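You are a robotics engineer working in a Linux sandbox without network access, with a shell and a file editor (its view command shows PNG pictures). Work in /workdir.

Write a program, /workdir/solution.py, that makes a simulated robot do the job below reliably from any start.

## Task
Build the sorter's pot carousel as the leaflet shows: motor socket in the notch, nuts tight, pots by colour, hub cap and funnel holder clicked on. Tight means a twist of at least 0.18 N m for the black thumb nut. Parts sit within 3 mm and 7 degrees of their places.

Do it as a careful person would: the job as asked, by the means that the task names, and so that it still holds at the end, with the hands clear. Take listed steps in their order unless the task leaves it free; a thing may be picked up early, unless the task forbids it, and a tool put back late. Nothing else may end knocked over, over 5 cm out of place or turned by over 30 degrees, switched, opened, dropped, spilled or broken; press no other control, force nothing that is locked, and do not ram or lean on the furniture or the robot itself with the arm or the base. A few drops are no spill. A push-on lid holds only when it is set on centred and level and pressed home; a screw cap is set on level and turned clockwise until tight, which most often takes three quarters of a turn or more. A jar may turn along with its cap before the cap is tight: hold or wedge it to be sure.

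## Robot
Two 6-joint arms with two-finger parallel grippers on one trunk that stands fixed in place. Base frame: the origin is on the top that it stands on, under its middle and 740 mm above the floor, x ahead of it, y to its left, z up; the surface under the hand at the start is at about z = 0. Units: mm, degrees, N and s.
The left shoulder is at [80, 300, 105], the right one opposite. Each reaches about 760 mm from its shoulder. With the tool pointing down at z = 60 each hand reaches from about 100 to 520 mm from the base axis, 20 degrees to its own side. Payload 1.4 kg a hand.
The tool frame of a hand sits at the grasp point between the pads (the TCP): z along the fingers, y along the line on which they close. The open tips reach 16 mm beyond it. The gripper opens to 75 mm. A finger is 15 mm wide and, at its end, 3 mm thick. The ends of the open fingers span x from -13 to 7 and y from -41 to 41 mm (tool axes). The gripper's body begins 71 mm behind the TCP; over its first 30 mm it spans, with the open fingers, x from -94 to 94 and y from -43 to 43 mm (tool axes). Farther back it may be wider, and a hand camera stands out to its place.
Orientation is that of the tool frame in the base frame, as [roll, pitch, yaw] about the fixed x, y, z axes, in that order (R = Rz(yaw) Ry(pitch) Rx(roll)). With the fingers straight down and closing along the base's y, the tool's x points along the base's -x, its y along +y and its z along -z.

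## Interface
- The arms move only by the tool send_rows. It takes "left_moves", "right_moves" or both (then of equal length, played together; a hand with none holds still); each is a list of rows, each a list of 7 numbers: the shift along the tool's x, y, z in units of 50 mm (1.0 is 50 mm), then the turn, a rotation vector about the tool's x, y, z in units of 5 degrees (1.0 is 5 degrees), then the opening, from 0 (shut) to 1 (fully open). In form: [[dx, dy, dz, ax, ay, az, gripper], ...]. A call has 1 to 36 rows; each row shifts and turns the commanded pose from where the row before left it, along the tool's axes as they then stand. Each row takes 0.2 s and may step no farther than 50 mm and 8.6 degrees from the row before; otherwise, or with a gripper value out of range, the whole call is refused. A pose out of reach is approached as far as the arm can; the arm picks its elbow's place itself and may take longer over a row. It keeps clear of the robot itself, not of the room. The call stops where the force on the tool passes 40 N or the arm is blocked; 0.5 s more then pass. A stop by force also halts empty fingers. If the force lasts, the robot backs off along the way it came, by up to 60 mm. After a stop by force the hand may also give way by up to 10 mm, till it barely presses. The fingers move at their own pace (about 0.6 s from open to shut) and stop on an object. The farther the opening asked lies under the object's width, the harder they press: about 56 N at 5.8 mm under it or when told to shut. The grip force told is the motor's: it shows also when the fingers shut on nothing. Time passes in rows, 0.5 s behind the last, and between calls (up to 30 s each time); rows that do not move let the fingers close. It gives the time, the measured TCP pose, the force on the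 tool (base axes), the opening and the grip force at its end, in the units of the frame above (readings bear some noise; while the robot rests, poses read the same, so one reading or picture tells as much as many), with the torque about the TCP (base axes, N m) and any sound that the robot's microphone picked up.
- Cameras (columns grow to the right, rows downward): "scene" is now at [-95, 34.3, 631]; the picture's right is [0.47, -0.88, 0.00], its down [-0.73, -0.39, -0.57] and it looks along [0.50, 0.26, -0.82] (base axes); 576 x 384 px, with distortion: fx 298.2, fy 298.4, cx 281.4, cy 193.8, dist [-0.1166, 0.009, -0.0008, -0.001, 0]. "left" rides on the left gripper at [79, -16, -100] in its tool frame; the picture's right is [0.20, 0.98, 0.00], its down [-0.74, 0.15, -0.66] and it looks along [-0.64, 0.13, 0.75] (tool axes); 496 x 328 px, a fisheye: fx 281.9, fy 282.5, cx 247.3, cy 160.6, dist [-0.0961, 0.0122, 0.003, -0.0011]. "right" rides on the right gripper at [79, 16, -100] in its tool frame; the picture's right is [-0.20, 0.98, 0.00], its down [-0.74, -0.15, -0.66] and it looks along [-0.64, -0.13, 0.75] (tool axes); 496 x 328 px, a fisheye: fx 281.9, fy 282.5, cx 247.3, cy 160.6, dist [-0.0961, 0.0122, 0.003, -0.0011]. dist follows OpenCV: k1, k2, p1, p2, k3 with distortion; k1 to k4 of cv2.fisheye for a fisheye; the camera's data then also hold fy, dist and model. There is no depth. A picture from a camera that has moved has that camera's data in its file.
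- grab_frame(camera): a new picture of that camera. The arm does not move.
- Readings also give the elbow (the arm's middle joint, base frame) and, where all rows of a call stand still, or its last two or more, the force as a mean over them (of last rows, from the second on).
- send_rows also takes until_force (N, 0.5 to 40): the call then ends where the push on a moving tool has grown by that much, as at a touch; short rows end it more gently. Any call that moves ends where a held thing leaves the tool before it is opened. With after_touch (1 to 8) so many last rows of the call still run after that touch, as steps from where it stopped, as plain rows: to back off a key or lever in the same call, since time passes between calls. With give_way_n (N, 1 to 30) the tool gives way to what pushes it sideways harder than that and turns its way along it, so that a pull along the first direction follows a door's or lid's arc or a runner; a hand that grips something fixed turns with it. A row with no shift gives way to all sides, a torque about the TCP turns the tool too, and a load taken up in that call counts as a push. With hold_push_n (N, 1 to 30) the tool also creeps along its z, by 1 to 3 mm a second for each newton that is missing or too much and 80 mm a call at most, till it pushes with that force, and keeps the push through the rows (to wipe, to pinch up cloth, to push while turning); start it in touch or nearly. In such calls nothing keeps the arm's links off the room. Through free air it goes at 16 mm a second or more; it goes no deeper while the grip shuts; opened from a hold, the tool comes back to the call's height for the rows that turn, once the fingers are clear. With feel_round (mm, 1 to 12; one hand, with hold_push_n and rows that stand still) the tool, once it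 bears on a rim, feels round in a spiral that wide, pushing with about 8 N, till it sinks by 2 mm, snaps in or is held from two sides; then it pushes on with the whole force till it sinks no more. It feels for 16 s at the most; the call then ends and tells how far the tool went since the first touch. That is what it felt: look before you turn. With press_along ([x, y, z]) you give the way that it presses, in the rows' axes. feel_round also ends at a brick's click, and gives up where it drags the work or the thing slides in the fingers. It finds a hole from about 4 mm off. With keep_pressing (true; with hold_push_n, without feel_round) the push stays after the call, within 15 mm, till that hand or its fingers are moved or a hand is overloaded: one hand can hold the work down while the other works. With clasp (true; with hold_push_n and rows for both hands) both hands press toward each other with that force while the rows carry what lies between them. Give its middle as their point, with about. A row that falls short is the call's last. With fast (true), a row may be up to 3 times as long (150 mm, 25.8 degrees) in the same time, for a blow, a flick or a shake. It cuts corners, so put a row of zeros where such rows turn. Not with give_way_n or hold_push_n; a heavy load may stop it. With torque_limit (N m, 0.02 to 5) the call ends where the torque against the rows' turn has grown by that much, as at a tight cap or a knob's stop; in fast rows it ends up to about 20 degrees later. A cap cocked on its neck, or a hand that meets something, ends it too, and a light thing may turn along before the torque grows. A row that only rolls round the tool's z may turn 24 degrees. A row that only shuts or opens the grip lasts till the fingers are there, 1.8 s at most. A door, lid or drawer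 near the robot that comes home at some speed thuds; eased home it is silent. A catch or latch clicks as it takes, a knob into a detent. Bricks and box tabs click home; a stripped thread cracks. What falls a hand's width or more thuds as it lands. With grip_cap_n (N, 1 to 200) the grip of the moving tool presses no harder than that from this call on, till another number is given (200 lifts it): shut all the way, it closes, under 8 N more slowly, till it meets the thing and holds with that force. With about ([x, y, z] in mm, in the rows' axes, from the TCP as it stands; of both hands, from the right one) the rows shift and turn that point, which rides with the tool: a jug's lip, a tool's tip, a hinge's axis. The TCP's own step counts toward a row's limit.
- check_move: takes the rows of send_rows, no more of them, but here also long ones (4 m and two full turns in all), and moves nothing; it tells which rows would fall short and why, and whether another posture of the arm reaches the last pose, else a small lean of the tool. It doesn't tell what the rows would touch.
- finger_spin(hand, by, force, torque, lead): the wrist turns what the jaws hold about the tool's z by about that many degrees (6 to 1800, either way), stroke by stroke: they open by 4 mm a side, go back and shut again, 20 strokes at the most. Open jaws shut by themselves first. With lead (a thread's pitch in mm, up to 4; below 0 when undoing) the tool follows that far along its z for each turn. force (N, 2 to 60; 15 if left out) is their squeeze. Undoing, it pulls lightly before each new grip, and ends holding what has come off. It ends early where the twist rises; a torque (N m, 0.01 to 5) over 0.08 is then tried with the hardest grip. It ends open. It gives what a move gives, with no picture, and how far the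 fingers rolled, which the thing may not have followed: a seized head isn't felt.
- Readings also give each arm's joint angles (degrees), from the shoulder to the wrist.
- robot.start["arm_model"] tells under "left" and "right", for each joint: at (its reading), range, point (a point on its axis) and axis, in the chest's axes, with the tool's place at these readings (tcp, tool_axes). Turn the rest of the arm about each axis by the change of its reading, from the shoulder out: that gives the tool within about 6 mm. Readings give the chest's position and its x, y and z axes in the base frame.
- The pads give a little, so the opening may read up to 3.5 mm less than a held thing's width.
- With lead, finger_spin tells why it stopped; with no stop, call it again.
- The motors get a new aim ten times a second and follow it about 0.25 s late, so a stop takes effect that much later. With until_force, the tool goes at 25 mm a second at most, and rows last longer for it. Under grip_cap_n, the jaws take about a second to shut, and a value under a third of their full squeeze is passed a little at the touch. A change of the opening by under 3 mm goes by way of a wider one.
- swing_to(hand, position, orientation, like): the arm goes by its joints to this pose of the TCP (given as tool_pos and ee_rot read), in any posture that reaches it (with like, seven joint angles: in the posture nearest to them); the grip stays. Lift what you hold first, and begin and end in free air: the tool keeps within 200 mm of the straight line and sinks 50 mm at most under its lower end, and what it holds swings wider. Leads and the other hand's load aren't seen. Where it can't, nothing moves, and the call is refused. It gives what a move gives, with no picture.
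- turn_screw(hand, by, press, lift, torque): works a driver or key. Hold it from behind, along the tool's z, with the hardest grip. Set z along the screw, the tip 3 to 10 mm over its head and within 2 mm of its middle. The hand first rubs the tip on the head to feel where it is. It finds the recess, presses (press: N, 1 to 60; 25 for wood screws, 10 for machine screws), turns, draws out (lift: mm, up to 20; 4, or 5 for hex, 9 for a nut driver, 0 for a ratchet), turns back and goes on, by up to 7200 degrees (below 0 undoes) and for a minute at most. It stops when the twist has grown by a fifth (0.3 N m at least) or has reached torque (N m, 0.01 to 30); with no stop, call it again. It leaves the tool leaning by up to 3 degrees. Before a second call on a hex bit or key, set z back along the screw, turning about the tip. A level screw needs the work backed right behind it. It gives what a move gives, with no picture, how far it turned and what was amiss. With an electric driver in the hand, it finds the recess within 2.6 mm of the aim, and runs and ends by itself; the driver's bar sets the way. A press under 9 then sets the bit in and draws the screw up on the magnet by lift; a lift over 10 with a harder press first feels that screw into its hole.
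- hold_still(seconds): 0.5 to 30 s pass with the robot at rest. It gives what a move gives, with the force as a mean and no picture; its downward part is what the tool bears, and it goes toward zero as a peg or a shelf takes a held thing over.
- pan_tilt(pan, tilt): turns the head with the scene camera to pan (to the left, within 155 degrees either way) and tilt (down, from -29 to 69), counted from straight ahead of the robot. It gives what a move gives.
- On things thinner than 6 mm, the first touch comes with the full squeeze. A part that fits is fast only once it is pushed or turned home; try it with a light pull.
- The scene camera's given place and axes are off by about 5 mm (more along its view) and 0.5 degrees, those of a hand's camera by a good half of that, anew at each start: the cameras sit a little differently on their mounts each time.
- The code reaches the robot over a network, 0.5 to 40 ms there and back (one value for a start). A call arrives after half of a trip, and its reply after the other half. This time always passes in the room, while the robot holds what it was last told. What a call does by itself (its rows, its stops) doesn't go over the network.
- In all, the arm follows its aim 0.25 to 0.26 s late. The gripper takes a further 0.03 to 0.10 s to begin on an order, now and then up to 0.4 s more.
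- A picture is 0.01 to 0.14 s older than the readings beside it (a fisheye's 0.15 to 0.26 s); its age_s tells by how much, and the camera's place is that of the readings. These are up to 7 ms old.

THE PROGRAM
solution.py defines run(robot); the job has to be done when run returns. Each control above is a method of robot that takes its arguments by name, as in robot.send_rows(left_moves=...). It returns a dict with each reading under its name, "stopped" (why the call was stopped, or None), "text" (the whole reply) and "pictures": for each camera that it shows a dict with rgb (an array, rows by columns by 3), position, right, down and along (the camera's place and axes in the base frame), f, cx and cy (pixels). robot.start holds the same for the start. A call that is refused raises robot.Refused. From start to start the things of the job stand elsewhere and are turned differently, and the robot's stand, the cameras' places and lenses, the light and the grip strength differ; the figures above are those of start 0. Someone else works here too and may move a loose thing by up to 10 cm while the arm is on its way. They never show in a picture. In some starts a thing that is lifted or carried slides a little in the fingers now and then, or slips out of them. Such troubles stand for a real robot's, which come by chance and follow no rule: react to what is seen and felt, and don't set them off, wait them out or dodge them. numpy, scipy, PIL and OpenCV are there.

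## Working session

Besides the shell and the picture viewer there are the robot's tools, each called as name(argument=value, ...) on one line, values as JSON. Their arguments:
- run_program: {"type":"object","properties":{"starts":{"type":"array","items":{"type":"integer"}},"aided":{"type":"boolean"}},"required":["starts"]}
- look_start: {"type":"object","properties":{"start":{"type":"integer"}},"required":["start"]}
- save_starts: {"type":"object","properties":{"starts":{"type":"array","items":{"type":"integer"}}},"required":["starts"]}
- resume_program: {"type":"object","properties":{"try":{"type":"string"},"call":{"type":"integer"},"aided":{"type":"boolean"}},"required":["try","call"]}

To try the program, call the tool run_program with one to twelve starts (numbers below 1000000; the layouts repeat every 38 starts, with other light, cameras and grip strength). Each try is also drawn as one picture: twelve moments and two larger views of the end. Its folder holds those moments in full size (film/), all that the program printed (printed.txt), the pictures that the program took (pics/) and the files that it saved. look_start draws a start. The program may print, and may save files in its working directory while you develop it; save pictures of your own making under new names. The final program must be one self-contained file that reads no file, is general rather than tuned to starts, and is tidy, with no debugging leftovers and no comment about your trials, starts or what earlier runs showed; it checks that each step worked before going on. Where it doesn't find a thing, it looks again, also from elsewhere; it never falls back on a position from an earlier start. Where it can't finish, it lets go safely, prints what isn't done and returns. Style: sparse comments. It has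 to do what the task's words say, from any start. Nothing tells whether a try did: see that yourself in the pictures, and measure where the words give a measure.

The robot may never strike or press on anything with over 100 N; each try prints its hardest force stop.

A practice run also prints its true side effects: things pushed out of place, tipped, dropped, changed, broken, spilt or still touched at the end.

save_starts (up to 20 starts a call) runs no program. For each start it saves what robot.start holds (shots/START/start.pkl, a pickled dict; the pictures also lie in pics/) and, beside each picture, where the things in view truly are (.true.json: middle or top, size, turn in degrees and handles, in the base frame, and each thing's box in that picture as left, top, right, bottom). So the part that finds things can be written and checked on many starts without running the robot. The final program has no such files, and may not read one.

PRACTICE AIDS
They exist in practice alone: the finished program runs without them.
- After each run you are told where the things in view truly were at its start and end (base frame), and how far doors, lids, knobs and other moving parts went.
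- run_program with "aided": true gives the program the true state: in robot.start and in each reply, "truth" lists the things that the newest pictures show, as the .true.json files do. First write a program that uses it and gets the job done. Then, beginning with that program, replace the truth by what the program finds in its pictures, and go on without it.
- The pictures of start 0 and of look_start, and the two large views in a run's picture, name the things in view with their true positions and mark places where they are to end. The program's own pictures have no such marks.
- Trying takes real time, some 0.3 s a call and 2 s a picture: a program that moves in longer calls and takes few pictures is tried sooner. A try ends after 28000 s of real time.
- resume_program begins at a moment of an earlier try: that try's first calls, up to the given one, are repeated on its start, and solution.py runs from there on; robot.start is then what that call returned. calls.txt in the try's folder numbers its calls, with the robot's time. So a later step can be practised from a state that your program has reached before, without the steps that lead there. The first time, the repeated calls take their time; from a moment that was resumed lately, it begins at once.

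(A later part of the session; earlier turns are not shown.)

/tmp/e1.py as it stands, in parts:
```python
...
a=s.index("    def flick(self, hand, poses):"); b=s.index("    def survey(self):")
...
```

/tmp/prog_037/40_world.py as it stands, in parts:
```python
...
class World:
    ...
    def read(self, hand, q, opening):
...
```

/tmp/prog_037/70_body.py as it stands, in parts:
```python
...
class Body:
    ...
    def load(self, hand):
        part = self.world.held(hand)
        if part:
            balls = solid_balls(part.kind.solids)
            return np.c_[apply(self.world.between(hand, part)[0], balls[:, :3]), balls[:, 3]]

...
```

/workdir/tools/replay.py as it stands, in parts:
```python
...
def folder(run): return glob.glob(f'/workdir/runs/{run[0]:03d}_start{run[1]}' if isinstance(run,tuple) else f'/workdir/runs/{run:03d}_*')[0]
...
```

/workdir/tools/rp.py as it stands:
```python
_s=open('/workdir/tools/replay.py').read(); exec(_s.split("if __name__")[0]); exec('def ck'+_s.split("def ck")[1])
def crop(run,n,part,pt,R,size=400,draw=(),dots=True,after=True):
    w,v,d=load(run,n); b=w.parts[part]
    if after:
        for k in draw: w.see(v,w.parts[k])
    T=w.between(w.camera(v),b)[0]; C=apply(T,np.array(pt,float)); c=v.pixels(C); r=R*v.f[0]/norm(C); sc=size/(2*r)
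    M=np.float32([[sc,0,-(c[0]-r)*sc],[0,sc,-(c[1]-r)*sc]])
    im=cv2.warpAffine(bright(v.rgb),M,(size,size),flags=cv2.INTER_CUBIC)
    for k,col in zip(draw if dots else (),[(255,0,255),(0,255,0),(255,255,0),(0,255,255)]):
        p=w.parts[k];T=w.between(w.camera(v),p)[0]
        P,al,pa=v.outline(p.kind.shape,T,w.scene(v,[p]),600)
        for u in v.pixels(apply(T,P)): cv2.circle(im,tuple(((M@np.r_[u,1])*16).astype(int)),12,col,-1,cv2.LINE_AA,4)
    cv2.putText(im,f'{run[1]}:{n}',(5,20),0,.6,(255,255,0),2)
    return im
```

run_program(starts=[154,182,188,177,174,164,165,167,162,178,168,176], aided=true)

```text
start 154: the program ran to its end; ended at 1218 s after 591 calls; force stops 0; side effects: club tee is still touched; picture: runs/037_start154/film.png
truly, at the start (base frame, mm): carousel base middle [342.0, 385.0, 94.0], turned 178.0 degrees; stepper motor middle [134.0, 111.0, 49.0], turned -132.0 degrees; motor plate middle [342.0, 102.0, 15.0], turned -90.0 degrees; turntable middle [388.0, 675.0, 15.0], turned -90.0 degrees; red sorting pot middle [234.0, 621.0, 22.0], turned 69.0 degrees; yellow sorting pot middle [385.0, 519.0, 22.0], turned -49.0 degrees; green sorting pot middle [58.0, 570.0, 18.0], turned -149.0 degrees; blue sorting pot middle [134.0, 489.0, 18.0], turned -68.0 degrees; feed funnel middle [545.0, 10.0, 23.0], turned -118.0 degrees; black thumb nut middle [266.0, 88.0, 11.0], turned 23.0 degrees; black thumb nut middle [236.0, -48.0, 11.0], turned -80.0 degrees; hub cap middle [471.0, 504.0, 12.0], turned 0.0 degrees; funnel holder middle [435.0, 59.0, 14.0], turned 82.0 degrees; teal club t-shirt middle [345.0, -241.0, 37.0], its own corners (two of the hem, then the upper outer ends) [[412.0, -248.0, 6.0],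 [336.0, -265.0, 6.0], [315.0, -144.0, 5.0], [392.0, -315.0, 7.0]], the middle of its top edge [238.0, -192.0, 6.0], 18% lying open; shirt basket middle [340.0, -232.0, 40.0], turned 180.0 degrees; grey pot tray middle [350.0, 633.0, 5.0], turned -90.0 degrees
truly, at the end (base frame, mm): carousel base middle [340.0, 385.0, 94.0], turned 179.0 degrees; turntable middle [366.0, 385.0, 98.0], turned -92.0 degrees; red sorting pot middle [307.0, 386.0, 109.0], turned 20.0 degrees; yellow sorting pot middle [364.0, 326.0, 109.0], turned 170.0 degrees; green sorting pot middle [426.0, 383.0, 109.0], turned 136.0 degrees; blue sorting pot middle [368.0, 444.0, 109.0], turned -108.0 degrees; feed funnel middle [306.0, 386.0, 168.0], turned -62.0 degrees; hub cap middle [366.0, 385.0, 117.0], turned -72.0 degrees; funnel holder middle [288.0, 387.0, 180.0], turned 179.0 degrees; teal club t-shirt middle [359.0, -259.0, 39.0], its own corners (two of the hem, then the upper outer ends) [[433.0, -244.0, 5.0], [344.0, -265.0, 6.0], [356.0, -143.0, 5.0], [397.0, -321.0, 7.0]], the middle of its top edge [240.0, -199.0, 6.0], 18% lying open; shirt basket middle [340.0, -232.0, 40.0], turned 180.0 degrees; white motor tray middle [350.0, 67.0, 20.0], turned -90.0 degrees; grey pot tray middle [350.0, 633.0, 5.0], turned -90.0 degrees

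start 182: the program ran to its end; ended at 772 s after 335 calls; force stops 0; side effects: none; picture: runs/037_start182/film.png
truly, at the start (base frame, mm): carousel base middle [279.0, 326.0, 94.0], turned 167.0 degrees; stepper motor middle [115.0, 146.0, 49.0], turned -60.0 degrees; motor plate middle [342.0, 102.0, 15.0], turned -90.0 degrees; turntable middle [388.0, 675.0, 15.0], turned -90.0 degrees; red sorting pot middle [104.0, 637.0, 18.0], turned 69.0 degrees; yellow sorting pot middle [358.0, 533.0, 22.0], turned -90.0 degrees; green sorting pot middle [235.0, 748.0, 22.0], turned 60.0 degrees; blue sorting pot middle [123.0, 486.0, 18.0], turned -151.0 degrees; feed funnel middle [571.0, -19.0, 23.0], turned 101.0 degrees; black thumb nut middle [320.0, 9.0, 11.0], turned -162.0 degrees; black thumb nut middle [299.0, -61.0, 11.0], turned 167.0 degrees; hub cap middle [427.0, 549.0, 12.0], turned -85.0 degrees; funnel holder middle [435.0, 97.0, 14.0], turned -90.0 degrees; teal club t-shirt middle [343.0, -242.0, 37.0], its own corners (two of the hem, then the upper outer ends) [[412.0, -248.0, 6.0], [336.0, -265.0, 6.0], [315.0, -144.0, 5.0], [392.0, -316.0, 7.0]], the middle of its top edge [238.0, -191.0, 6.0], 18% lying open; shirt basket middle [340.0, -232.0, 40.0], turned 180.0 degrees; carousel leaflet middle [610.0, 330.0, 133.0], turned -91.0 degrees
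truly, at the end (base frame, mm): carousel base middle [278.0, 326.0, 94.0], turned 167.0 degrees; stepper motor middle [303.0, 324.0, 70.0], turned 167.0 degrees; motor plate middle [302.0, 321.0, 64.0], turned -13.0 degrees; turntable middle [388.0, 675.0, 15.0], turned -90.0 degrees; yellow sorting pot middle [358.0, 533.0, 22.0], turned -90.0 degrees; feed funnel middle [571.0, -19.0, 23.0], turned 101.0 degrees; black thumb nut middle [254.0, 332.0, 74.0], turned -131.0 degrees; black thumb nut middle [169.0, -1.0, 13.0], turned 155.0 degrees; hub cap middle [427.0, 549.0, 12.0], turned -85.0 degrees; funnel holder middle [435.0, 96.0, 14.0], turned -90.0 degrees; teal club t-shirt middle [361.0, -270.0, 39.0], its own corners (two of the hem, then the upper outer ends) [[439.0, -247.0, 6.0], [373.0, -280.0, 10.0], [353.0, -169.0, 5.0], [414.0, -332.0, 7.0]], the middle of its top edge [253.0, -224.0, 6.0], 17% lying open; shirt basket middle [341.0, -233.0, 40.0], turned -180.0 degrees; grey pot tray middle [350.0, 633.0, 5.0], turned -90.0 degrees; carousel leaflet middle [610.0, 330.0, 133.0], turned -91.0 degrees

start 188: the program ran to its end; ended at 1158 s after 531 calls; force stops 0; side effects: none; picture: runs/037_start188/film.png
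truly, at the start (base frame, mm): carousel base middle [242.0, 403.0, 94.0], turned -179.0 degrees; stepper motor middle [268.0, 171.0, 53.0], turned 4.0 degrees; motor plate middle [342.0, 102.0, 15.0], turned -90.0 degrees; turntable middle [394.0, 679.0, 15.0], turned -91.0 degrees; red sorting pot middle [100.0, 580.0, 18.0], turned -158.0 degrees; yellow sorting pot middle [362.0, 537.0, 22.0], turned -91.0 degrees; green sorting pot middle [76.0, 690.0, 18.0], turned -160.0 degrees; blue sorting pot middle [249.0, 533.0, 22.0], turned -39.0 degrees; feed funnel middle [547.0, -3.0, 23.0], turned 26.0 degrees; black thumb nut middle [274.0, 19.0, 11.0], turned -17.0 degrees; black thumb nut middle [243.0, -65.0, 12.0], turned -58.0 degrees; hub cap middle [463.0, 525.0, 12.0], turned -133.0 degrees; funnel holder middle [435.0, 96.0, 14.0], turned -90.0 degrees; teal club t-shirt middle [344.0, -241.0, 37.0], its own corners (two of the hem, then the upper outer ends) [[412.0, -248.0, 6.0], [336.0, -265.0, 6.0], [315.0, -144.0, 5.0], [392.0, -316.0, 7.0]], the middle of its top edge [238.0, -191.0, 6.0], 18% lying open; shirt basket middle [340.0, -232.0, 40.0], turned 180.0 degrees; grey pot tray middle [356.0, 638.0, 5.0], turned -91.0 degrees
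truly, at the end (base frame, mm): carousel base middle [240.0, 403.0, 94.0], turned -179.0 degrees; motor plate middle [264.0, 403.0, 64.0], turned 1.0 degrees; turntable middle [265.0, 402.0, 98.0], turned -89.0 degrees; red sorting pot middle [206.0, 402.0, 109.0], turned 170.0 degrees; yellow sorting pot middle [265.0, 344.0, 109.0], turned -63.0 degrees; green sorting pot middle [324.0, 403.0, 109.0], turned 110.0 degrees; blue sorting pot middle [263.0, 461.0, 109.0], turned -80.0 degrees; feed funnel middle [205.0, 402.0, 168.0], turned 36.0 degrees; hub cap middle [265.0, 403.0, 117.0], turned -40.0 degrees; funnel holder middle [188.0, 402.0, 181.0], turned -179.0 degrees; teal club t-shirt middle [339.0, -244.0, 39.0], its own corners (two of the hem, then the upper outer ends) [[414.0, -250.0, 6.0], [333.0, -265.0, 5.0], [315.0, -143.0, 5.0], [392.0, -316.0, 7.0]], the middle of its top edge [239.0, -192.0, 6.0], 18% lying open; shirt basket middle [340.0, -232.0, 40.0], turned -180.0 degrees; grey pot tray middle [356.0, 638.0, 5.0], turned -91.0 degrees; carousel leaflet middle [610.0, 350.0, 133.0], turned -90.0 degrees

start 177: the program ran to its end; ended at 1796 s after 828 calls; force stops 0; side effects: club tee was pushed out of place; club tee is still touched; picture: runs/037_start177/film.png
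truly, at the start (base frame, mm): carousel base middle [277.0, 368.0, 94.0], turned -172.0 degrees; stepper motor middle [158.0, 216.0, 49.0], turned 128.0 degrees; motor plate middle [342.0, 102.0, 15.0], turned -90.0 degrees; turntable middle [388.0, 675.0, 15.0], turned -90.0 degrees; red sorting pot middle [52.0, 630.0, 18.0], turned 61.0 degrees; yellow sorting pot middle [324.0, 526.0, 22.0], turned 119.0 degrees; green sorting pot middle [234.0, 726.0, 22.0], turned 124.0 degrees; blue sorting pot middle [107.0, 497.0, 18.0], turned -85.0 degrees; feed funnel middle [438.0, -21.0, 31.0], turned -90.0 degrees; black thumb nut middle [177.0, 60.0, 7.0], turned 126.0 degrees; black thumb nut middle [246.0, -32.0, 11.0], turned 145.0 degrees; hub cap middle [431.0, 514.0, 12.0], turned 41.0 degrees; funnel holder middle [435.0, 96.0, 14.0], turned -90.0 degrees; teal club t-shirt middle [345.0, -242.0, 37.0], its own corners (two of the hem, then the upper outer ends) [[412.0, -249.0, 6.0], [336.0, -265.0, 6.0], [315.0, -144.0, 5.0], [392.0, -316.0, 7.0]], the middle of its top edge [238.0, -192.0, 6.0], 18% lying open; shirt basket middle [340.0, -232.0, 40.0], turned 180.0 degrees; grey pot tray middle [350.0, 633.0, 5.0], turned -90.0 degrees
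truly, at the end (base frame, mm): carousel base middle [278.0, 368.0, 94.0], turned -172.0 degrees; stepper motor middle [301.0, 375.0, 70.0], turned -172.0 degrees; motor plate middle [302.0, 372.0, 64.0], turned 8.0 degrees; turntable middle [388.0, 675.0, 15.0], turned -90.0 degrees; yellow sorting pot middle [324.0, 526.0, 22.0], turned 119.0 degrees; feed funnel middle [438.0, -21.0, 31.0], turned -90.0 degrees; black thumb nut middle [253.0, 365.0, 74.0], turned 172.0 degrees; black thumb nut middle [449.0, 257.0, 7.0], turned -167.0 degrees; hub cap middle [431.0, 514.0, 12.0], turned 41.0 degrees; funnel holder middle [435.0, 97.0, 14.0], turned -90.0 degrees; teal club t-shirt middle [274.0, -358.0, 101.0], its own corners (two of the hem, then the upper outer ends) [[341.0, -331.0, 14.0], [278.0, -328.0, 75.0], [226.0, -326.0, 18.0], [400.0, -309.0, 7.0]], the middle of its top edge [174.0, -311.0, 15.0], 12% lying open; shirt basket middle [340.0, -236.0, 40.0], turned 180.0 degrees; grey pot tray middle [350.0, 633.0, 5.0], turned -90.0 degrees; carousel leaflet middle [610.0, 350.0, 133.0], turned -90.0 degrees

start 174: the program ran to its end; ended at 1021 s after 494 calls; force stops 0; side effects: none; picture: runs/037_start174/film.png
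truly, at the start (base frame, mm): carousel base middle [220.0, 46.0, 94.0], turned 154.0 degrees; stepper motor middle [274.0, -175.0, 53.0], turned -53.0 degrees; motor plate middle [342.0, -198.0, 15.0], turned -90.0 degrees; turntable middle [390.0, 372.0, 15.0], turned -90.0 degrees; red sorting pot middle [250.0, 345.0, 22.0], turned -90.0 degrees; yellow sorting pot middle [360.0, 230.0, 22.0], turned -90.0 degrees; green sorting pot middle [126.0, 426.0, 18.0], turned -135.0 degrees; blue sorting pot middle [187.0, 254.0, 18.0], turned 122.0 degrees; feed funnel middle [375.0, -330.0, 27.0], turned -13.0 degrees; black thumb nut middle [116.0, -180.0, 7.0], turned 110.0 degrees; black thumb nut middle [178.0, -308.0, 7.0], turned -45.0 degrees; hub cap middle [477.0, 202.0, 12.0], turned -112.0 degrees; funnel holder middle [435.0, -203.0, 14.0], turned -90.0 degrees; grey pot tray middle [352.0, 330.0, 5.0], turned -90.0 degrees; white motor tray middle [350.0, -233.0, 20.0], turned -90.0 degrees; shirt basket middle [340.0, -532.0, 40.0], turned 180.0 degrees
truly, at the end (base frame, mm): carousel base middle [221.0, 46.0, 94.0], turned 154.0 degrees; turntable middle [243.0, 35.0, 98.0], turned -116.0 degrees; red sorting pot middle [190.0, 60.0, 109.0], turned -158.0 degrees; yellow sorting pot middle [216.0, -19.0, 109.0], turned -134.0 degrees; green sorting pot middle [295.0, 8.0, 109.0], turned 95.0 degrees; blue sorting pot middle [269.0, 88.0, 109.0], turned 23.0 degrees; feed funnel middle [190.0, 62.0, 168.0], turned 82.0 degrees; hub cap middle [243.0, 35.0, 117.0], turned -2.0 degrees; funnel holder middle [174.0, 69.0, 180.0], turned 155.0 degrees; teal club t-shirt middle [331.0, -542.0, 39.0], its own corners (two of the hem, then the upper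 outer ends) [[412.0, -547.0, 6.0], [336.0, -565.0, 5.0], [315.0, -444.0, 5.0], [392.0, -615.0, 7.0]], the middle of its top edge [239.0, -489.0, 6.0], 17% lying open; blue plug middle [207.0, 534.0, 7.0], turned -180.0 degrees; shirt basket middle [340.0, -532.0, 40.0], turned 180.0 degrees; green plug middle [260.0, 532.0, 7.0], turned 180.0 degrees; grey pot tray middle [352.0, 330.0, 5.0], turned -90.0 degrees; white motor tray middle [350.0, -233.0, 20.0], turned -90.0 degrees

start 164: the program ran to its end; ended at 1223 s after 574 calls; force stops 0; side effects: none; picture: runs/037_start164/film.png
truly, at the start (base frame, mm): carousel base middle [311.0, 220.0, 94.0], turned -168.0 degrees; stepper motor middle [158.0, 27.0, 49.0], turned 38.0 degrees; motor plate middle [342.0, 2.0, 15.0], turned -90.0 degrees; turntable middle [388.0, 575.0, 15.0], turned -90.0 degrees; red sorting pot middle [58.0, 453.0, 18.0], turned -169.0 degrees; yellow sorting pot middle [324.0, 439.0, 22.0], turned 125.0 degrees; green sorting pot middle [248.0, 611.0, 22.0], turned -22.0 degrees; blue sorting pot middle [150.0, 517.0, 18.0], turned 91.0 degrees; feed funnel middle [339.0, -155.0, 27.0], turned 1.0 degrees; black thumb nut middle [264.0, 6.0, 11.0], turned -11.0 degrees; black thumb nut middle [193.0, -72.0, 7.0], turned 149.0 degrees; hub cap middle [365.0, 344.0, 8.0], turned -32.0 degrees; funnel holder middle [439.0, 8.0, 14.0], turned -29.0 degrees; teal club t-shirt middle [331.0, -342.0, 39.0], its own corners (two of the hem, then the upper outer ends) [[412.0, -347.0, 6.0], [336.0, -365.0, 5.0], [315.0, -244.0, 5.0], [392.0, -415.0, 7.0]], the middle of its top edge [239.0, -290.0, 6.0], 17% lying open; shirt basket middle [340.0, -332.0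, 40.0], turned 180.0 degrees; carousel leaflet middle [616.0, 253.0, 133.0], turned -90.0 degrees
truly, at the end (base frame, mm): carousel base middle [310.0, 219.0, 94.0], turned -168.0 degrees; turntable middle [334.0, 224.0, 98.0], turned -170.0 degrees; red sorting pot middle [277.0, 214.0, 109.0], turned 126.0 degrees; yellow sorting pot middle [344.0, 166.0, 109.0], turned 80.0 degrees; green sorting pot middle [392.0, 234.0, 109.0], turned -82.0 degrees; blue sorting pot middle [323.0, 282.0, 109.0], turned 60.0 degrees; feed funnel middle [276.0, 211.0, 169.0], turned 53.0 degrees; hub cap middle [334.0, 224.0, 117.0], turned -154.0 degrees; funnel holder middle [258.0, 208.0, 181.0], turned -169.0 degrees; teal club t-shirt middle [331.0, -342.0, 39.0], its own corners (two of the hem, then the upper outer ends) [[412.0, -347.0, 6.0], [336.0, -365.0, 5.0], [315.0, -244.0, 5.0], [392.0, -415.0, 7.0]], the middle of its top edge [239.0, -290.0, 6.0], 17% lying open; shirt basket middle [340.0, -332.0, 40.0], turned 180.0 degrees; grey pot tray middle [350.0, 533.0, 5.0], turned -90.0 degrees

start 165: the program ran to its end; ended at 1354 s after 611 calls; force stops 0; side effects: none; picture: runs/037_start165/film.png
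truly, at the start (base frame, mm): carousel base middle [319.0, 261.0, 94.0], turned -91.0 degrees; stepper motor middle [161.0, 34.0, 49.0], turned 166.0 degrees; motor plate middle [342.0, 2.0, 15.0], turned -90.0 degrees; turntable middle [388.0, 575.0, 15.0], turned -90.0 degrees; red sorting pot middle [248.0, 548.0, 22.0], turned -90.0 degrees; yellow sorting pot middle [358.0, 433.0, 22.0], turned -90.0 degrees; green sorting pot middle [138.0, 580.0, 18.0], turned -18.0 degrees; blue sorting pot middle [190.0, 365.0, 18.0], turned -1.0 degrees; feed funnel middle [392.0, -139.0, 27.0], turned -7.0 degrees; black thumb nut middle [63.0, 55.0, 7.0], turned -112.0 degrees; black thumb nut middle [309.0, -148.0, 11.0], turned 37.0 degrees; hub cap middle [469.0, 453.0, 12.0], turned 71.0 degrees; funnel holder middle [438.0, -38.0, 14.0], turned 99.0 degrees; teal club t-shirt middle [331.0, -342.0, 39.0], its own corners (two of the hem, then the upper outer ends) [[412.0, -347.0, 6.0], [336.0, -365.0, 5.0], [315.0, -244.0, 5.0], [392.0, -415.0, 7.0]], the middle of its top edge [239.0, -290.0, 6.0], 17% lying open; shirt basket middle [340.0, -332.0, 40.0], turned 180.0 degrees; carousel leaflet middle [612.0, 233.0, 133.0], turned -90.0 degrees
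truly, at the end (base frame, mm): carousel base middle [312.0, 258.0, 94.0], turned -91.0 degrees; turntable middle [312.0, 282.0, 98.0], turned -89.0 degrees; red sorting pot middle [313.0, 223.0, 109.0], turned -77.0 degrees; yellow sorting pot middle [371.0, 284.0, 109.0], turned -121.0 degrees; green sorting pot middle [311.0, 342.0, 109.0], turned -53.0 degrees; blue sorting pot middle [253.0, 282.0, 109.0], turned -80.0 degrees; feed funnel middle [311.0, 224.0, 169.0], turned -16.0 degrees; hub cap middle [312.0, 283.0, 117.0], turned 75.0 degrees; funnel holder middle [312.0, 206.0, 181.0], turned -90.0 degrees; teal club t-shirt middle [331.0, -342.0, 39.0], its own corners (two of the hem, then the upper outer ends) [[412.0, -347.0, 6.0], [336.0, -365.0, 5.0], [315.0, -244.0, 5.0], [392.0, -415.0, 7.0]], the middle of its top edge [239.0, -290.0, 6.0], 17% lying open; shirt basket middle [340.0, -332.0, 40.0], turned 180.0 degrees; grey pot tray middle [350.0, 533.0, 5.0], turned -90.0 degrees

start 167: the program ran to its end; ended at 1170 s after 561 calls; force stops 0; side effects: none; picture: runs/037_start167/film.png
truly, at the start (base frame, mm): carousel base middle [312.0, 257.0, 94.0], turned -88.0 degrees; stepper motor middle [193.0, 142.0, 49.0], turned 167.0 degrees; motor plate middle [342.0, 2.0, 15.0], turned -90.0 degrees; turntable middle [388.0, 575.0, 15.0], turned -90.0 degrees; red sorting pot middle [239.0, 534.0, 22.0], turned 120.0 degrees; yellow sorting pot middle [383.0, 418.0, 22.0], turned 15.0 degrees; green sorting pot middle [77.0, 581.0, 18.0], turned 89.0 degrees; blue sorting pot middle [176.0, 422.0, 18.0], turned -148.0 degrees; feed funnel middle [438.0, -121.0, 31.0], turned -90.0 degrees; black thumb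 nut middle [237.0, -57.0, 11.0], turned 5.0 degrees; black thumb nut middle [94.0, -87.0, 7.0], turned 96.0 degrees; hub cap middle [475.0, 416.0, 12.0], turned -26.0 degrees; funnel holder middle [424.0, -32.0, 14.0], turned -64.0 degrees; teal club t-shirt middle [331.0, -342.0, 39.0], its own corners (two of the hem, then the upper outer ends) [[412.0, -347.0, 6.0], [336.0, -365.0, 5.0], [315.0, -244.0, 5.0], [392.0, -415.0, 7.0]], the middle of its top edge [239.0, -290.0, 6.0], 17% lying open; shirt basket middle [340.0, -332.0, 40.0], turned 180.0 degrees; carousel leaflet middle [612.0, 213.0, 133.0], turned -90.0 degrees
truly, at the end (base frame, mm): carousel base middle [312.0, 258.0, 94.0], turned -88.0 degrees; turntable middle [312.0, 283.0, 98.0], turned -88.0 degrees; red sorting pot middle [314.0, 224.0, 109.0], turned 132.0 degrees; yellow sorting pot middle [371.0, 285.0, 109.0], turned 32.0 degrees; green sorting pot middle [311.0, 342.0, 109.0], turned 36.0 degrees; blue sorting pot middle [254.0, 281.0, 109.0], turned 156.0 degrees; feed funnel middle [312.0, 224.0, 168.0], turned -166.0 degrees; hub cap middle [312.0, 283.0, 117.0], turned -47.0 degrees; funnel holder middle [313.0, 206.0, 180.0], turned -88.0 degrees; teal club t-shirt middle [331.0, -342.0, 39.0], its own corners (two of the hem, then the upper outer ends) [[412.0, -347.0, 6.0], [336.0, -365.0, 5.0], [315.0, -244.0, 5.0], [392.0, -415.0, 7.0]], the middle of its top edge [239.0, -290.0, 6.0], 17% lying open; shirt basket middle [340.0, -332.0, 40.0], turned 180.0 degrees; grey pot tray middle [350.0, 533.0, 5.0], turned -90.0 degrees

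start 162: the program ran to its end; ended at 1128 s after 527 calls; force stops 0; side effects: none; picture: runs/037_start162/film.png
truly, at the start (base frame, mm): carousel base middle [302.0, 250.0, 94.0], turned -99.0 degrees; stepper motor middle [273.0, 24.0, 53.0], turned -176.0 degrees; motor plate middle [342.0, 2.0, 15.0], turned -90.0 degrees; turntable middle [388.0, 575.0, 15.0], turned -90.0 degrees; red sorting pot middle [120.0, 557.0, 18.0], turned 162.0 degrees; yellow sorting pot middle [323.0, 446.0, 22.0], turned 1.0 degrees; green sorting pot middle [50.0, 640.0, 18.0], turned -138.0 degrees; blue sorting pot middle [254.0, 463.0, 22.0], turned -90.0 degrees; feed funnel middle [378.0, -107.0, 27.0], turned 63.0 degrees; black thumb nut middle [227.0, -84.0, 11.0], turned -36.0 degrees; black thumb nut middle [297.0, -162.0, 11.0], turned -23.0 degrees; hub cap middle [428.0, 458.0, 12.0], turned 160.0 degrees; funnel holder middle [435.0, -4.0, 14.0], turned -90.0 degrees; teal club t-shirt middle [331.0, -342.0, 39.0], its own corners (two of the hem, then the upper outer ends) [[412.0, -347.0, 6.0], [336.0, -365.0, 5.0], [315.0, -244.0, 5.0], [392.0, -415.0, 7.0]], the middle of its top edge [239.0, -290.0, 6.0], 17% lying open; shirt basket middle [340.0, -332.0, 40.0], turned 180.0 degrees; carousel leaflet middle [610.0, 261.0, 133.0], turned -90.0 degrees
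truly, at the end (base frame, mm): carousel base middle [301.0, 249.0, 94.0], turned -98.0 degrees; turntable middle [305.0, 274.0, 98.0], turned -99.0 degrees; red sorting pot middle [295.0, 217.0, 109.0], turned 153.0 degrees; yellow sorting pot middle [364.0, 265.0, 109.0], turned -25.0 degrees; green sorting pot middle [315.0, 332.0, 109.0], turned 160.0 degrees; blue sorting pot middle [247.0, 284.0, 109.0], turned -140.0 degrees; feed funnel middle [298.0, 215.0, 168.0], turned 78.0 degrees; hub cap middle [305.0, 274.0, 117.0], turned 131.0 degrees; funnel holder middle [294.0, 197.0, 180.0], turned -99.0 degrees; teal club t-shirt middle [331.0, -342.0, 39.0], its own corners (two of the hem, then the upper outer ends) [[412.0, -347.0, 6.0], [336.0, -365.0, 5.0], [315.0, -244.0, 5.0], [392.0, -415.0, 7.0]], the middle of its top edge [239.0, -290.0, 6.0], 17% lying open; shirt basket middle [340.0, -332.0, 40.0], turned 180.0 degrees; grey pot tray middle [350.0, 533.0, 5.0], turned -90.0 degrees

start 178: the program ran to its end; ended at 1317 s after 622 calls; force stops 0; side effects: none; picture: runs/037_start178/film.png
truly, at the start (base frame, mm): carousel base middle [341.0, 95.0, 94.0], turned 0.0 degrees; stepper motor middle [181.0, -103.0, 49.0], turned 111.0 degrees; motor plate middle [350.0, -154.0, 15.0], turned -90.0 degrees; turntable middle [388.0, 375.0, 15.0], turned -90.0 degrees; red sorting pot middle [245.0, 298.0, 22.0], turned -40.0 degrees; yellow sorting pot middle [358.0, 233.0, 22.0], turned -90.0 degrees; green sorting pot middle [253.0, 404.0, 22.0], turned 139.0 degrees; blue sorting pot middle [252.0, 224.0, 22.0], turned 6.0 degrees; feed funnel middle [493.0, -355.0, 19.0], turned -145.0 degrees; black thumb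 nut middle [147.0, -195.0, 7.0], turned 109.0 degrees; black thumb nut middle [243.0, -295.0, 11.0], turned 92.0 degrees; hub cap middle [406.0, 230.0, 12.0], turned 90.0 degrees; funnel holder middle [436.0, -176.0, 14.0], turned -25.0 degrees; grey pot tray middle [350.0, 333.0, 5.0], turned -90.0 degrees; white motor tray middle [358.0, -189.0, 20.0], turned -90.0 degrees; shirt basket middle [340.0, -532.0, 40.0], turned 180.0 degrees
truly, at the end (base frame, mm): carousel base middle [339.0, 95.0, 94.0], turned 0.0 degrees; turntable middle [314.0, 95.0, 98.0], turned -180.0 degrees; red sorting pot middle [373.0, 96.0, 109.0], turned -49.0 degrees; yellow sorting pot middle [314.0, 154.0, 109.0], turned -105.0 degrees; green sorting pot middle [255.0, 94.0, 109.0], turned 87.0 degrees; blue sorting pot middle [314.0, 37.0, 109.0], turned -105.0 degrees; feed funnel middle [373.0, 96.0, 168.0], turned -174.0 degrees; hub cap middle [314.0, 95.0, 117.0], turned 55.0 degrees; funnel holder middle [392.0, 96.0, 181.0], turned 0.0 degrees; teal club t-shirt middle [331.0, -542.0, 39.0], its own corners (two of the hem, then the upper outer ends) [[412.0, -547.0, 6.0], [336.0, -565.0, 5.0], [315.0, -444.0, 5.0], [392.0, -615.0, 7.0]], the middle of its top edge [239.0, -489.0, 6.0], 17% lying open; shirt basket middle [340.0, -532.0, 40.0], turned 180.0 degrees; green plug middle [260.0, 532.0, 7.0], turned 180.0 degrees; grey pot tray middle [350.0, 333.0, 5.0], turned -90.0 degrees; white motor tray middle [358.0, -189.0, 20.0], turned -90.0 degrees

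start 168: the program ran to its end; ended at 1206 s after 551 calls; force stops 0; side effects: none; picture: runs/037_start168/film.png
truly, at the start (base frame, mm): carousel base middle [284.0, -94.0, 94.0], turned 2.0 degrees; stepper motor middle [246.0, -250.0, 53.0], turned 35.0 degrees; motor plate middle [342.0, -298.0, 15.0], turned -90.0 degrees; turntable middle [388.0, 275.0, 15.0], turned -90.0 degrees; red sorting pot middle [182.0, 225.0, 18.0], turned -170.0 degrees; yellow sorting pot middle [322.0, 140.0, 22.0], turned -90.0 degrees; green sorting pot middle [248.0, 331.0, 22.0], turned -90.0 degrees; blue sorting pot middle [111.0, 63.0, 18.0], turned -109.0 degrees; feed funnel middle [386.0, -409.0, 27.0], turned 83.0 degrees; black thumb nut middle [280.0, -343.0, 11.0], turned -159.0 degrees; hub cap middle [405.0, 32.0, 8.0], turned -148.0 degrees; funnel holder middle [435.0, -303.0, 14.0], turned -90.0 degrees; white motor tray middle [350.0, -333.0, 20.0], turned -90.0 degrees; grey pot tray middle [350.0, 233.0, 5.0], turned -90.0 degrees; green plug middle [260.0, 432.0, 7.0], turned 180.0 degrees; blue plug middle [207.0, 434.0, 7.0], turned -180.0 degrees
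truly, at the end (base frame, mm): carousel base middle [284.0, -94.0, 94.0], turned 2.0 degrees; turntable middle [259.0, -96.0, 98.0], turned -87.0 degrees; red sorting pot middle [318.0, -93.0, 109.0], turned 11.0 degrees; yellow sorting pot middle [257.0, -36.0, 109.0], turned -134.0 degrees; green sorting pot middle [200.0, -99.0, 109.0], turned 169.0 degrees; blue sorting pot middle [262.0, -154.0, 109.0], turned -117.0 degrees; feed funnel middle [318.0, -93.0, 168.0], turned 137.0 degrees; hub cap middle [259.0, -96.0, 117.0], turned -88.0 degrees; funnel holder middle [337.0, -93.0, 181.0], turned 2.0 degrees; blue plug middle [207.0, 434.0, 7.0], turned -180.0 degrees; green plug middle [260.0, 432.0, 7.0], turned 180.0 degrees; white motor tray middle [350.0, -333.0, 20.0], turned -90.0 degrees; teal club t-shirt middle [331.0, -642.0, 39.0], its own corners (two of the hem, then the upper outer ends) [[412.0, -647.0, 6.0], [336.0, -665.0, 5.0], [315.0, -544.0, 5.0], [392.0, -715.0, 7.0]], the middle of its top edge [239.0, -589.0, 6.0], 17% lying open; shirt basket middle [340.0, -632.0, 40.0], turned 180.0 degrees; grey pot tray middle [350.0, 233.0, 5.0], turned -90.0 degrees

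start 176: the program ran to its end; ended at 635 s after 293 calls; force stops 0; side effects: none; picture: runs/037_start176/film.png
truly, at the start (base frame, mm): carousel base middle [348.0, 155.0, 94.0], turned -166.0 degrees; stepper motor middle [258.0, -41.0, 53.0], turned -90.0 degrees; motor plate middle [342.0, -98.0, 15.0], turned -90.0 degrees; turntable middle [386.0, 460.0, 15.0], turned -89.0 degrees; red sorting pot middle [181.0, 421.0, 18.0], turned 165.0 degrees; yellow sorting pot middle [319.0, 318.0, 22.0], turned -119.0 degrees; green sorting pot middle [98.0, 484.0, 18.0], turned 155.0 degrees; blue sorting pot middle [235.0, 320.0, 22.0], turned -16.0 degrees; feed funnel middle [576.0, -156.0, 23.0], turned 39.0 degrees; black thumb nut middle [181.0, -31.0, 7.0], turned 114.0 degrees; black thumb nut middle [211.0, -182.0, 13.0], turned 90.0 degrees; hub cap middle [400.0, 336.0, 12.0], turned -72.0 degrees; funnel holder middle [434.0, -133.0, 14.0], turned -11.0 degrees; grey pot tray middle [349.0, 418.0, 5.0], turned -89.0 degrees; teal club t-shirt middle [331.0, -442.0, 39.0], its own corners (two of the hem, then the upper outer ends) [[412.0, -447.0, 6.0], [336.0, -465.0, 5.0], [315.0, -344.0, 5.0], [392.0, -515.0, 7.0]], the middle of its top edge [239.0, -389.0, 6.0], 17% lying open; shirt basket middle [340.0, -432.0, 40.0], turned 180.0 degrees
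truly, at the end (base frame, mm): carousel base middle [347.0, 154.0, 94.0], turned -166.0 degrees; stepper motor middle [370.0, 163.0, 70.0], turned -166.0 degrees; motor plate middle [372.0, 160.0, 64.0], turned 14.0 degrees; turntable middle [386.0, 460.0, 15.0], turned -89.0 degrees; red sorting pot middle [181.0, 421.0, 18.0], turned 165.0 degrees; yellow sorting pot middle [319.0, 318.0, 22.0], turned -119.0 degrees; green sorting pot middle [98.0, 484.0, 18.0], turned 155.0 degrees; blue sorting pot middle [235.0, 320.0, 22.0], turned -16.0 degrees; feed funnel middle [576.0, -156.0, 23.0], turned 39.0 degrees; black thumb nut middle [322.0, 148.0, 74.0], turned 156.0 degrees; black thumb nut middle [212.0, -175.0, 13.0], turned 87.0 degrees; hub cap middle [400.0, 336.0, 12.0], turned -72.0 degrees; funnel holder middle [437.0, -138.0, 14.0], turned -14.0 degrees; teal club t-shirt middle [331.0, -442.0, 39.0], its own corners (two of the hem, then the upper outer ends) [[412.0, -447.0, 6.0], [336.0, -465.0, 5.0], [315.0, -344.0, 5.0], [392.0, -515.0, 7.0]], the middle of its top edge [239.0, -389.0, 6.0], 17% lying open; shirt basket middle [340.0, -432.0, 40.0], turned 180.0 degrees; grey pot tray middle [349.0, 418.0, 5.0], turned -89.0 degrees
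```

```bash
cd /workdir; tools/sum 37 | cut -c1-330
```

```text
== 037_start154
   
   The shirt stays hooked on the right hand, which is left where it was.
   moto@82/171s plat@117/261s firs@162/346s seco@275/595s turn@364/795s cap@393/845s blue@419/891s gree@443/934s yell@466/980s redp@491/1032s hold@534/1114s funn@562/1165s end@588/1214s cpu107 real9256 
   The carousel is built.
  
== 037_start162
   moto@24/32s plat@60/145s firs@95/213s seco@204/461s (R+) turn@310/713s cap@334/755s blue@362/801s gree@386/850s yell@409/895s redp@435/941s hold@464/1002s funn@490/1049s end@524/1122s cpu109 real1630 
   The carousel is built.
  
== 037_start164
   moto@24/31s plat@62/147s firs@97/214s seco@209/459s turn@313/699s cap@339/746s blue@371/806s gree@399/859s yell@425/908s redp@447/949s hold@476/1007s (R+) funn@535/1134s end@571/1218s cpu110 real1820 
   The carousel is built.
  
== 037_start165
   moto@24/31s plat@54/118s firs@88/184s 
   [159] TROUBLE the first nut does not go on its stud
   seco@274/586s 
   TEXT 279 send_rows left hand out of reach, approached as far as the arm can: row 9 (row 9: the arm would meet the robot's body; short by 5.0
   [279] TROUBLE the left arm was stopped
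   turn@362/787s cap@389/836s blue@417/882s gree@438/922s yell@462/971s redp@484/1008s hold@509/1057s (R+) funn@562/1166s (L+) (L+) end@608/1348s cpu153 real2042 
   The carousel is built.
  
== 037_start167
   moto@24/31s plat@56/135s firs@102/229s seco@213/477s turn@298/676s cap@323/720s 
   [327] TROUBLE the cap is not where it was
   blue@366/792s gree@401/856s yell@427/904s redp@449/942s hold@471/984s funn@498/1031s (R+) end@558/1164s cpu111 real1790 
   The carousel is built.
  
== 037_start168
   moto@22/36s (R) plat@53/133s (R) firs@98/224s (R) seco@217/503s (R) turn@297/710s 
   TEXT 310 send_rows stopped in row 9 (left hand): the held thing left the tool; the commanded pose is now the measured one
   [310] TROUBLE the turntable is not where it was
   cap@349/801s (R) blue@382/870s (R) gree@410/924s yell@433/967s redp@456/1014s hold@480/1062s (R) (R) funn@523/1148s (R) end@548/1198s cpu104 real1803 
   The carousel is built.
  
== 037_start174
   moto@22/32s (R) plat@48/111s (R) firs@84/183s (R) seco@189/416s (R) turn@271/598s cap@298/649s blue@326/699s gree@350/742s yell@376/795s redp@398/837s hold@423/884s (R+) (R) funn@466/966s (R) end@491/1013s cpu100 real1518 
   The carousel is built.
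  
== 037_start176
   moto@22/31s plat@50/120s (R+) firs@104/244s seco@222/499s 
   [234] TROUBLE the second nut is wedged on a tray's rim
   [245] TROUBLE the second nut is wedged on a tray's rim
   [266] TROUBLE the second nut is wedged on a tray's rim
   [278] TROUBLE the second nut is wedged on a tray's rim
   [289] TROUBLE the second nut is wedged on a tray's rim
   Stopped: the second nut could not be mounted (the second nut is wedged on a tray's rim).
   Not done: second nut, turntable, cap, blue pot, green pot, yellow pot, red pot, holder, funnel.
  
== 037_start177
   moto@44/82s 
   [46] TROUBLE the motor is not where it was
   [57] TROUBLE the motor is not where it was
   [148] TROUBLE the motor does not go in
   [218] TROUBLE the motor does not go in
   plat@255/561s firs@291/635s seco@397/909s 
   [401] TROUBLE the second nut is not where it was
   [491] TROUBLE the second nut does not go on its stud
   [572] TROUBLE the second nut does not go on its stud
   [659] TROUBLE the second nut does not go on its stud
   [736] TROUBLE the second nut does not go on its stud
   [817] TROUBLE the second nut does not go on its stud
   Stopped: the second nut could not be mounted (the second nut does not go on its stud).
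   Not done: second nut, turntable, cap, blue pot, green pot, yellow pot, red pot, holder, funnel.
  
== 037_start178
   moto@22/32s 
   [24] TROUBLE the motor is not where it was
   [35] TROUBLE the motor is not where it was
   plat@74/162s firs@114/237s seco@230/502s (R) turn@329/721s cap@357/777s blue@384/827s gree@410/875s yell@434/920s 
   [464] TROUBLE the yellow pot does not sit in its place
   redp@488/1031s hold@513/1072s (R+) funn@569/1180s (R+) end@619/1310s cpu139 real1953 
   The carousel is built.
  
== 037_start182
   moto@80/170s plat@107/253s firs@143/324s seco@259/612s (R+) 
   [296] TROUBLE the fingers do not get round the second nut
   [316] TROUBLE the fingers missed the second nut
   [320] TROUBLE the second nut is not where it was
   [329] TROUBLE no grasp brings the second nut to its place
   [329] TROUBLE no grasp brings the second nut to its place
   [331] TROUBLE no grasp brings the second nut to its place
   [331] TROUBLE no grasp brings the second nut to its place
   [331] TROUBLE no grasp brings the second nut to its place
   Stopped: the second nut could not be mounted (no grasp brings the second nut to its place).
   Not done: second nut, turntable, cap, blue pot, green pot, yellow pot, red pot, holder, funnel.
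  
== 037_start188
   moto@28/39s plat@56/130s firs@88/190s seco@186/452s turn@271/643s cap@299/693s blue@329/747s gree@353/793s yell@376/839s redp@396/874s hold@420/921s (L+) funn@477/1040s 
   [493] TROUBLE the fingers missed the funnel
   end@528/1153s cpu109 real1807 
   The carousel is built.
  
```

```bash
cd /workdir
for d in runs/033_start{116,137,144,150} runs/037_start{154,182,188,177}; do echo "== $d"; grep -E "hooked|TEXT" $d/log.txt | awk '/hooked/{printf "%s ", $0; next} /TEXT/{ if ($2<82) printf "<%s> ", substr($0,18,50)}' | sed 's/hooked //g; s/  */ /g' | cut -c1-900; echo; grep "^CK" $d/log.txt | head -2; done; grep "^CK" runs/037_start177/log.txt
```

```text
== runs/033_start116
[6] [0.75 0. ] 1 [8] [0.65 0. ] 14 [10] [0.4 0. ] 22 [12] [0.01 0. ] 24 

CK 30 motor  t=45 cpu=29 real=551
CK 59 plate  t=134 cpu=35 real=685
== runs/033_start137
[6] [0.64 0. ] 1 [8] [0.7 0. ] 14 [10] [0.74 0. ] 22 [12] [0.65 0. ] 24 [14] [0.8 0. ] 22 [16] [0.77 0. ] 18 [18] [0.7 0. ] 14 [20] [0.59 0. ] 26 [22] [0.19 0. ] 16 [24] [0.04 0. ] 24 

CK 42 motor  t=77 cpu=40 real=1221
CK 74 plate  t=186 cpu=49 real=1346
== runs/033_start144
[6] [0.47 0. ] 1 [8] [0.58 0. ] 14 [10] [0.24 0. ] 22 [12] [0. 0.] 24 

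CK 30 motor  t=45 cpu=36 real=550
CK 60 plate  t=142 cpu=40 real=679
== runs/033_start150
[6] [0.87 0. ] 1 [8] [0.02 0. ] 14 

CK 26 motor  t=35 cpu=38 real=308
CK 55 plate  t=129 cpu=42 real=428
== runs/037_start154
[6] [0.61 0. ] 1 [8] [0.6 0. ] 14 [10] [0.22 0. ] 22 [12] [0.22 0. ] 24 [14] [0.24 0. ] 22 [16] [0.28 0. ] 18 [18] [0.27 0. ] 14 [20] [0.26 0. ] 26 [22] [0.22 0. ] 16 [24] [0.23 0. ] 24 [26] [0.22 0. ] 22 [28] [0.25 0. ] 14 [30] [0.22 0. ] 20 [32] [0.27 0. ] 14 [34] [0.23 0. ] 22 [36] [0.18 0. ] 14 [38] [0.22 0. ] 24 [40] [0.22 0. ] 16 [42] [0.24 0. ] 24 [44] [0.17 0. ] 24 [46] [0.2 0. ] 18 [48] [0.21 0. ] 16 [50] [0.23 0. ] 22 [52] [0.16 0. ] 16 [54] [0.21 0. ] 12 [56] [0.16 0. ] 24 [58] [0.22 0. ] 26 [60] [0.22 0. ] 16 [62] [0.19 0. ] 14 [64] [0.24 0. ] 18 The shirt stays on the right hand, which is left where it was. 

CK 82 motor  t=171 cpu=39 real=1954
CK 117 plate  t=261 cpu=48 real=2670
== runs/037_start182
[6] [0.6 0. ] 1 [8] [0.78 0. ] 14 [10] [0.38 0. ] 22 [12] [0.21 0. ] 24 [14] [0.16 0. ] 22 [16] [0.16 0. ] 18 [18] [0.16 0. ] 14 [20] [0.16 0. ] 26 [22] [0.19 0. ] 16 [24] [0.16 0. ] 24 [26] [0.14 0. ] 22 [28] [0.13 0. ] 14 [30] [0.12 0. ] 20 [32] [0.14 0. ] 14 [34] [0.14 0. ] 22 [36] [0.15 0. ] 14 [38] [0.12 0. ] 24 [40] [0.13 0. ] 16 [42] [0.15 0. ] 24 [44] [0.12 0. ] 24 [46] [0.13 0. ] 18 [48] [0.15 0. ] 16 [50] [0.12 0. ] 22 [52] [0.12 0. ] 16 [54] [0.14 0. ] 12 [56] [0.11 0. ] 24 [58] [0.13 0. ] 26 [60] [0.15 0. ] 16 [62] [0. 0.] 14 

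CK 80 motor  t=170 cpu=43 real=1899
CK 107 plate  t=253 cpu=47 real=1975
== runs/037_start188
[6] [0.62 0. ] 1 [8] [0.39 0. ] 14 [10] [0. 0.] 22 

CK 28 motor  t=39 cpu=33 real=320
CK 56 plate  t=130 cpu=38 real=410
== runs/037_start177
[6] [0.82 0. ] 1 [8] [0.62 0. ] 14 [10] [0.53 0. ] 22 [12] [0.29 0. ] 24 [14] [0.19 0. ] 22 [16] [0.19 0. ] 18 [18] [0.17 0. ] 14 [20] [0.14 0. ] 26 [22] [0.17 0. ] 16 [24] [0.12 0. ] 24 [26] [0.08 0. ] 22 

CK 44 motor  t=82 cpu=45 real=1068
CK 255 plate  t=561 cpu=91 real=4651
CK 44 motor  t=82 cpu=45 real=1068
CK 255 plate  t=561 cpu=91 real=4651
CK 291 first nut  t=635 cpu=93 real=5183
CK 397 second nut  t=909 cpu=107 real=7040
```

```bash
cd /workdir; export OMP_NUM_THREADS=1 OPENBLAS_NUM_THREADS=1; cat > /tmp/k1.py <<'E'
exec(open('/workdir/tools/rp.py').read())
import re
ims=[]
for s,ns in ((177,(1,3,5,9,15,19,21,23,25,27)),(154,(1,3,9,21,41,61)),(182,(3,31,57,59))):
    have=sorted(int(re.findall(r'v(\d+)\.pkl',f)[-1]) for f in glob.glob(folder((37,s))+'/v*.pkl'))
    for n in ns:
        n=min(have,key=lambda k:abs(k-n)); d=pickle.load(open(f'{folder((37,s))}/v{n}.pkl','rb'))
        im=cv2.resize(d['data']['rgb'][...,::-1],(330,218),interpolation=cv2.INTER_AREA); cv2.putText(im,f'{s}:{n}',(3,20),0,.6,(0,255,255),2); ims.append(im)
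cv2.imwrite('/workdir/view/a.png',np.vstack([np.hstack(ims[k:k+5]) for k in range(0,20,5)]))
E
python3 /tmp/k1.py
```

```text
(no output)
```

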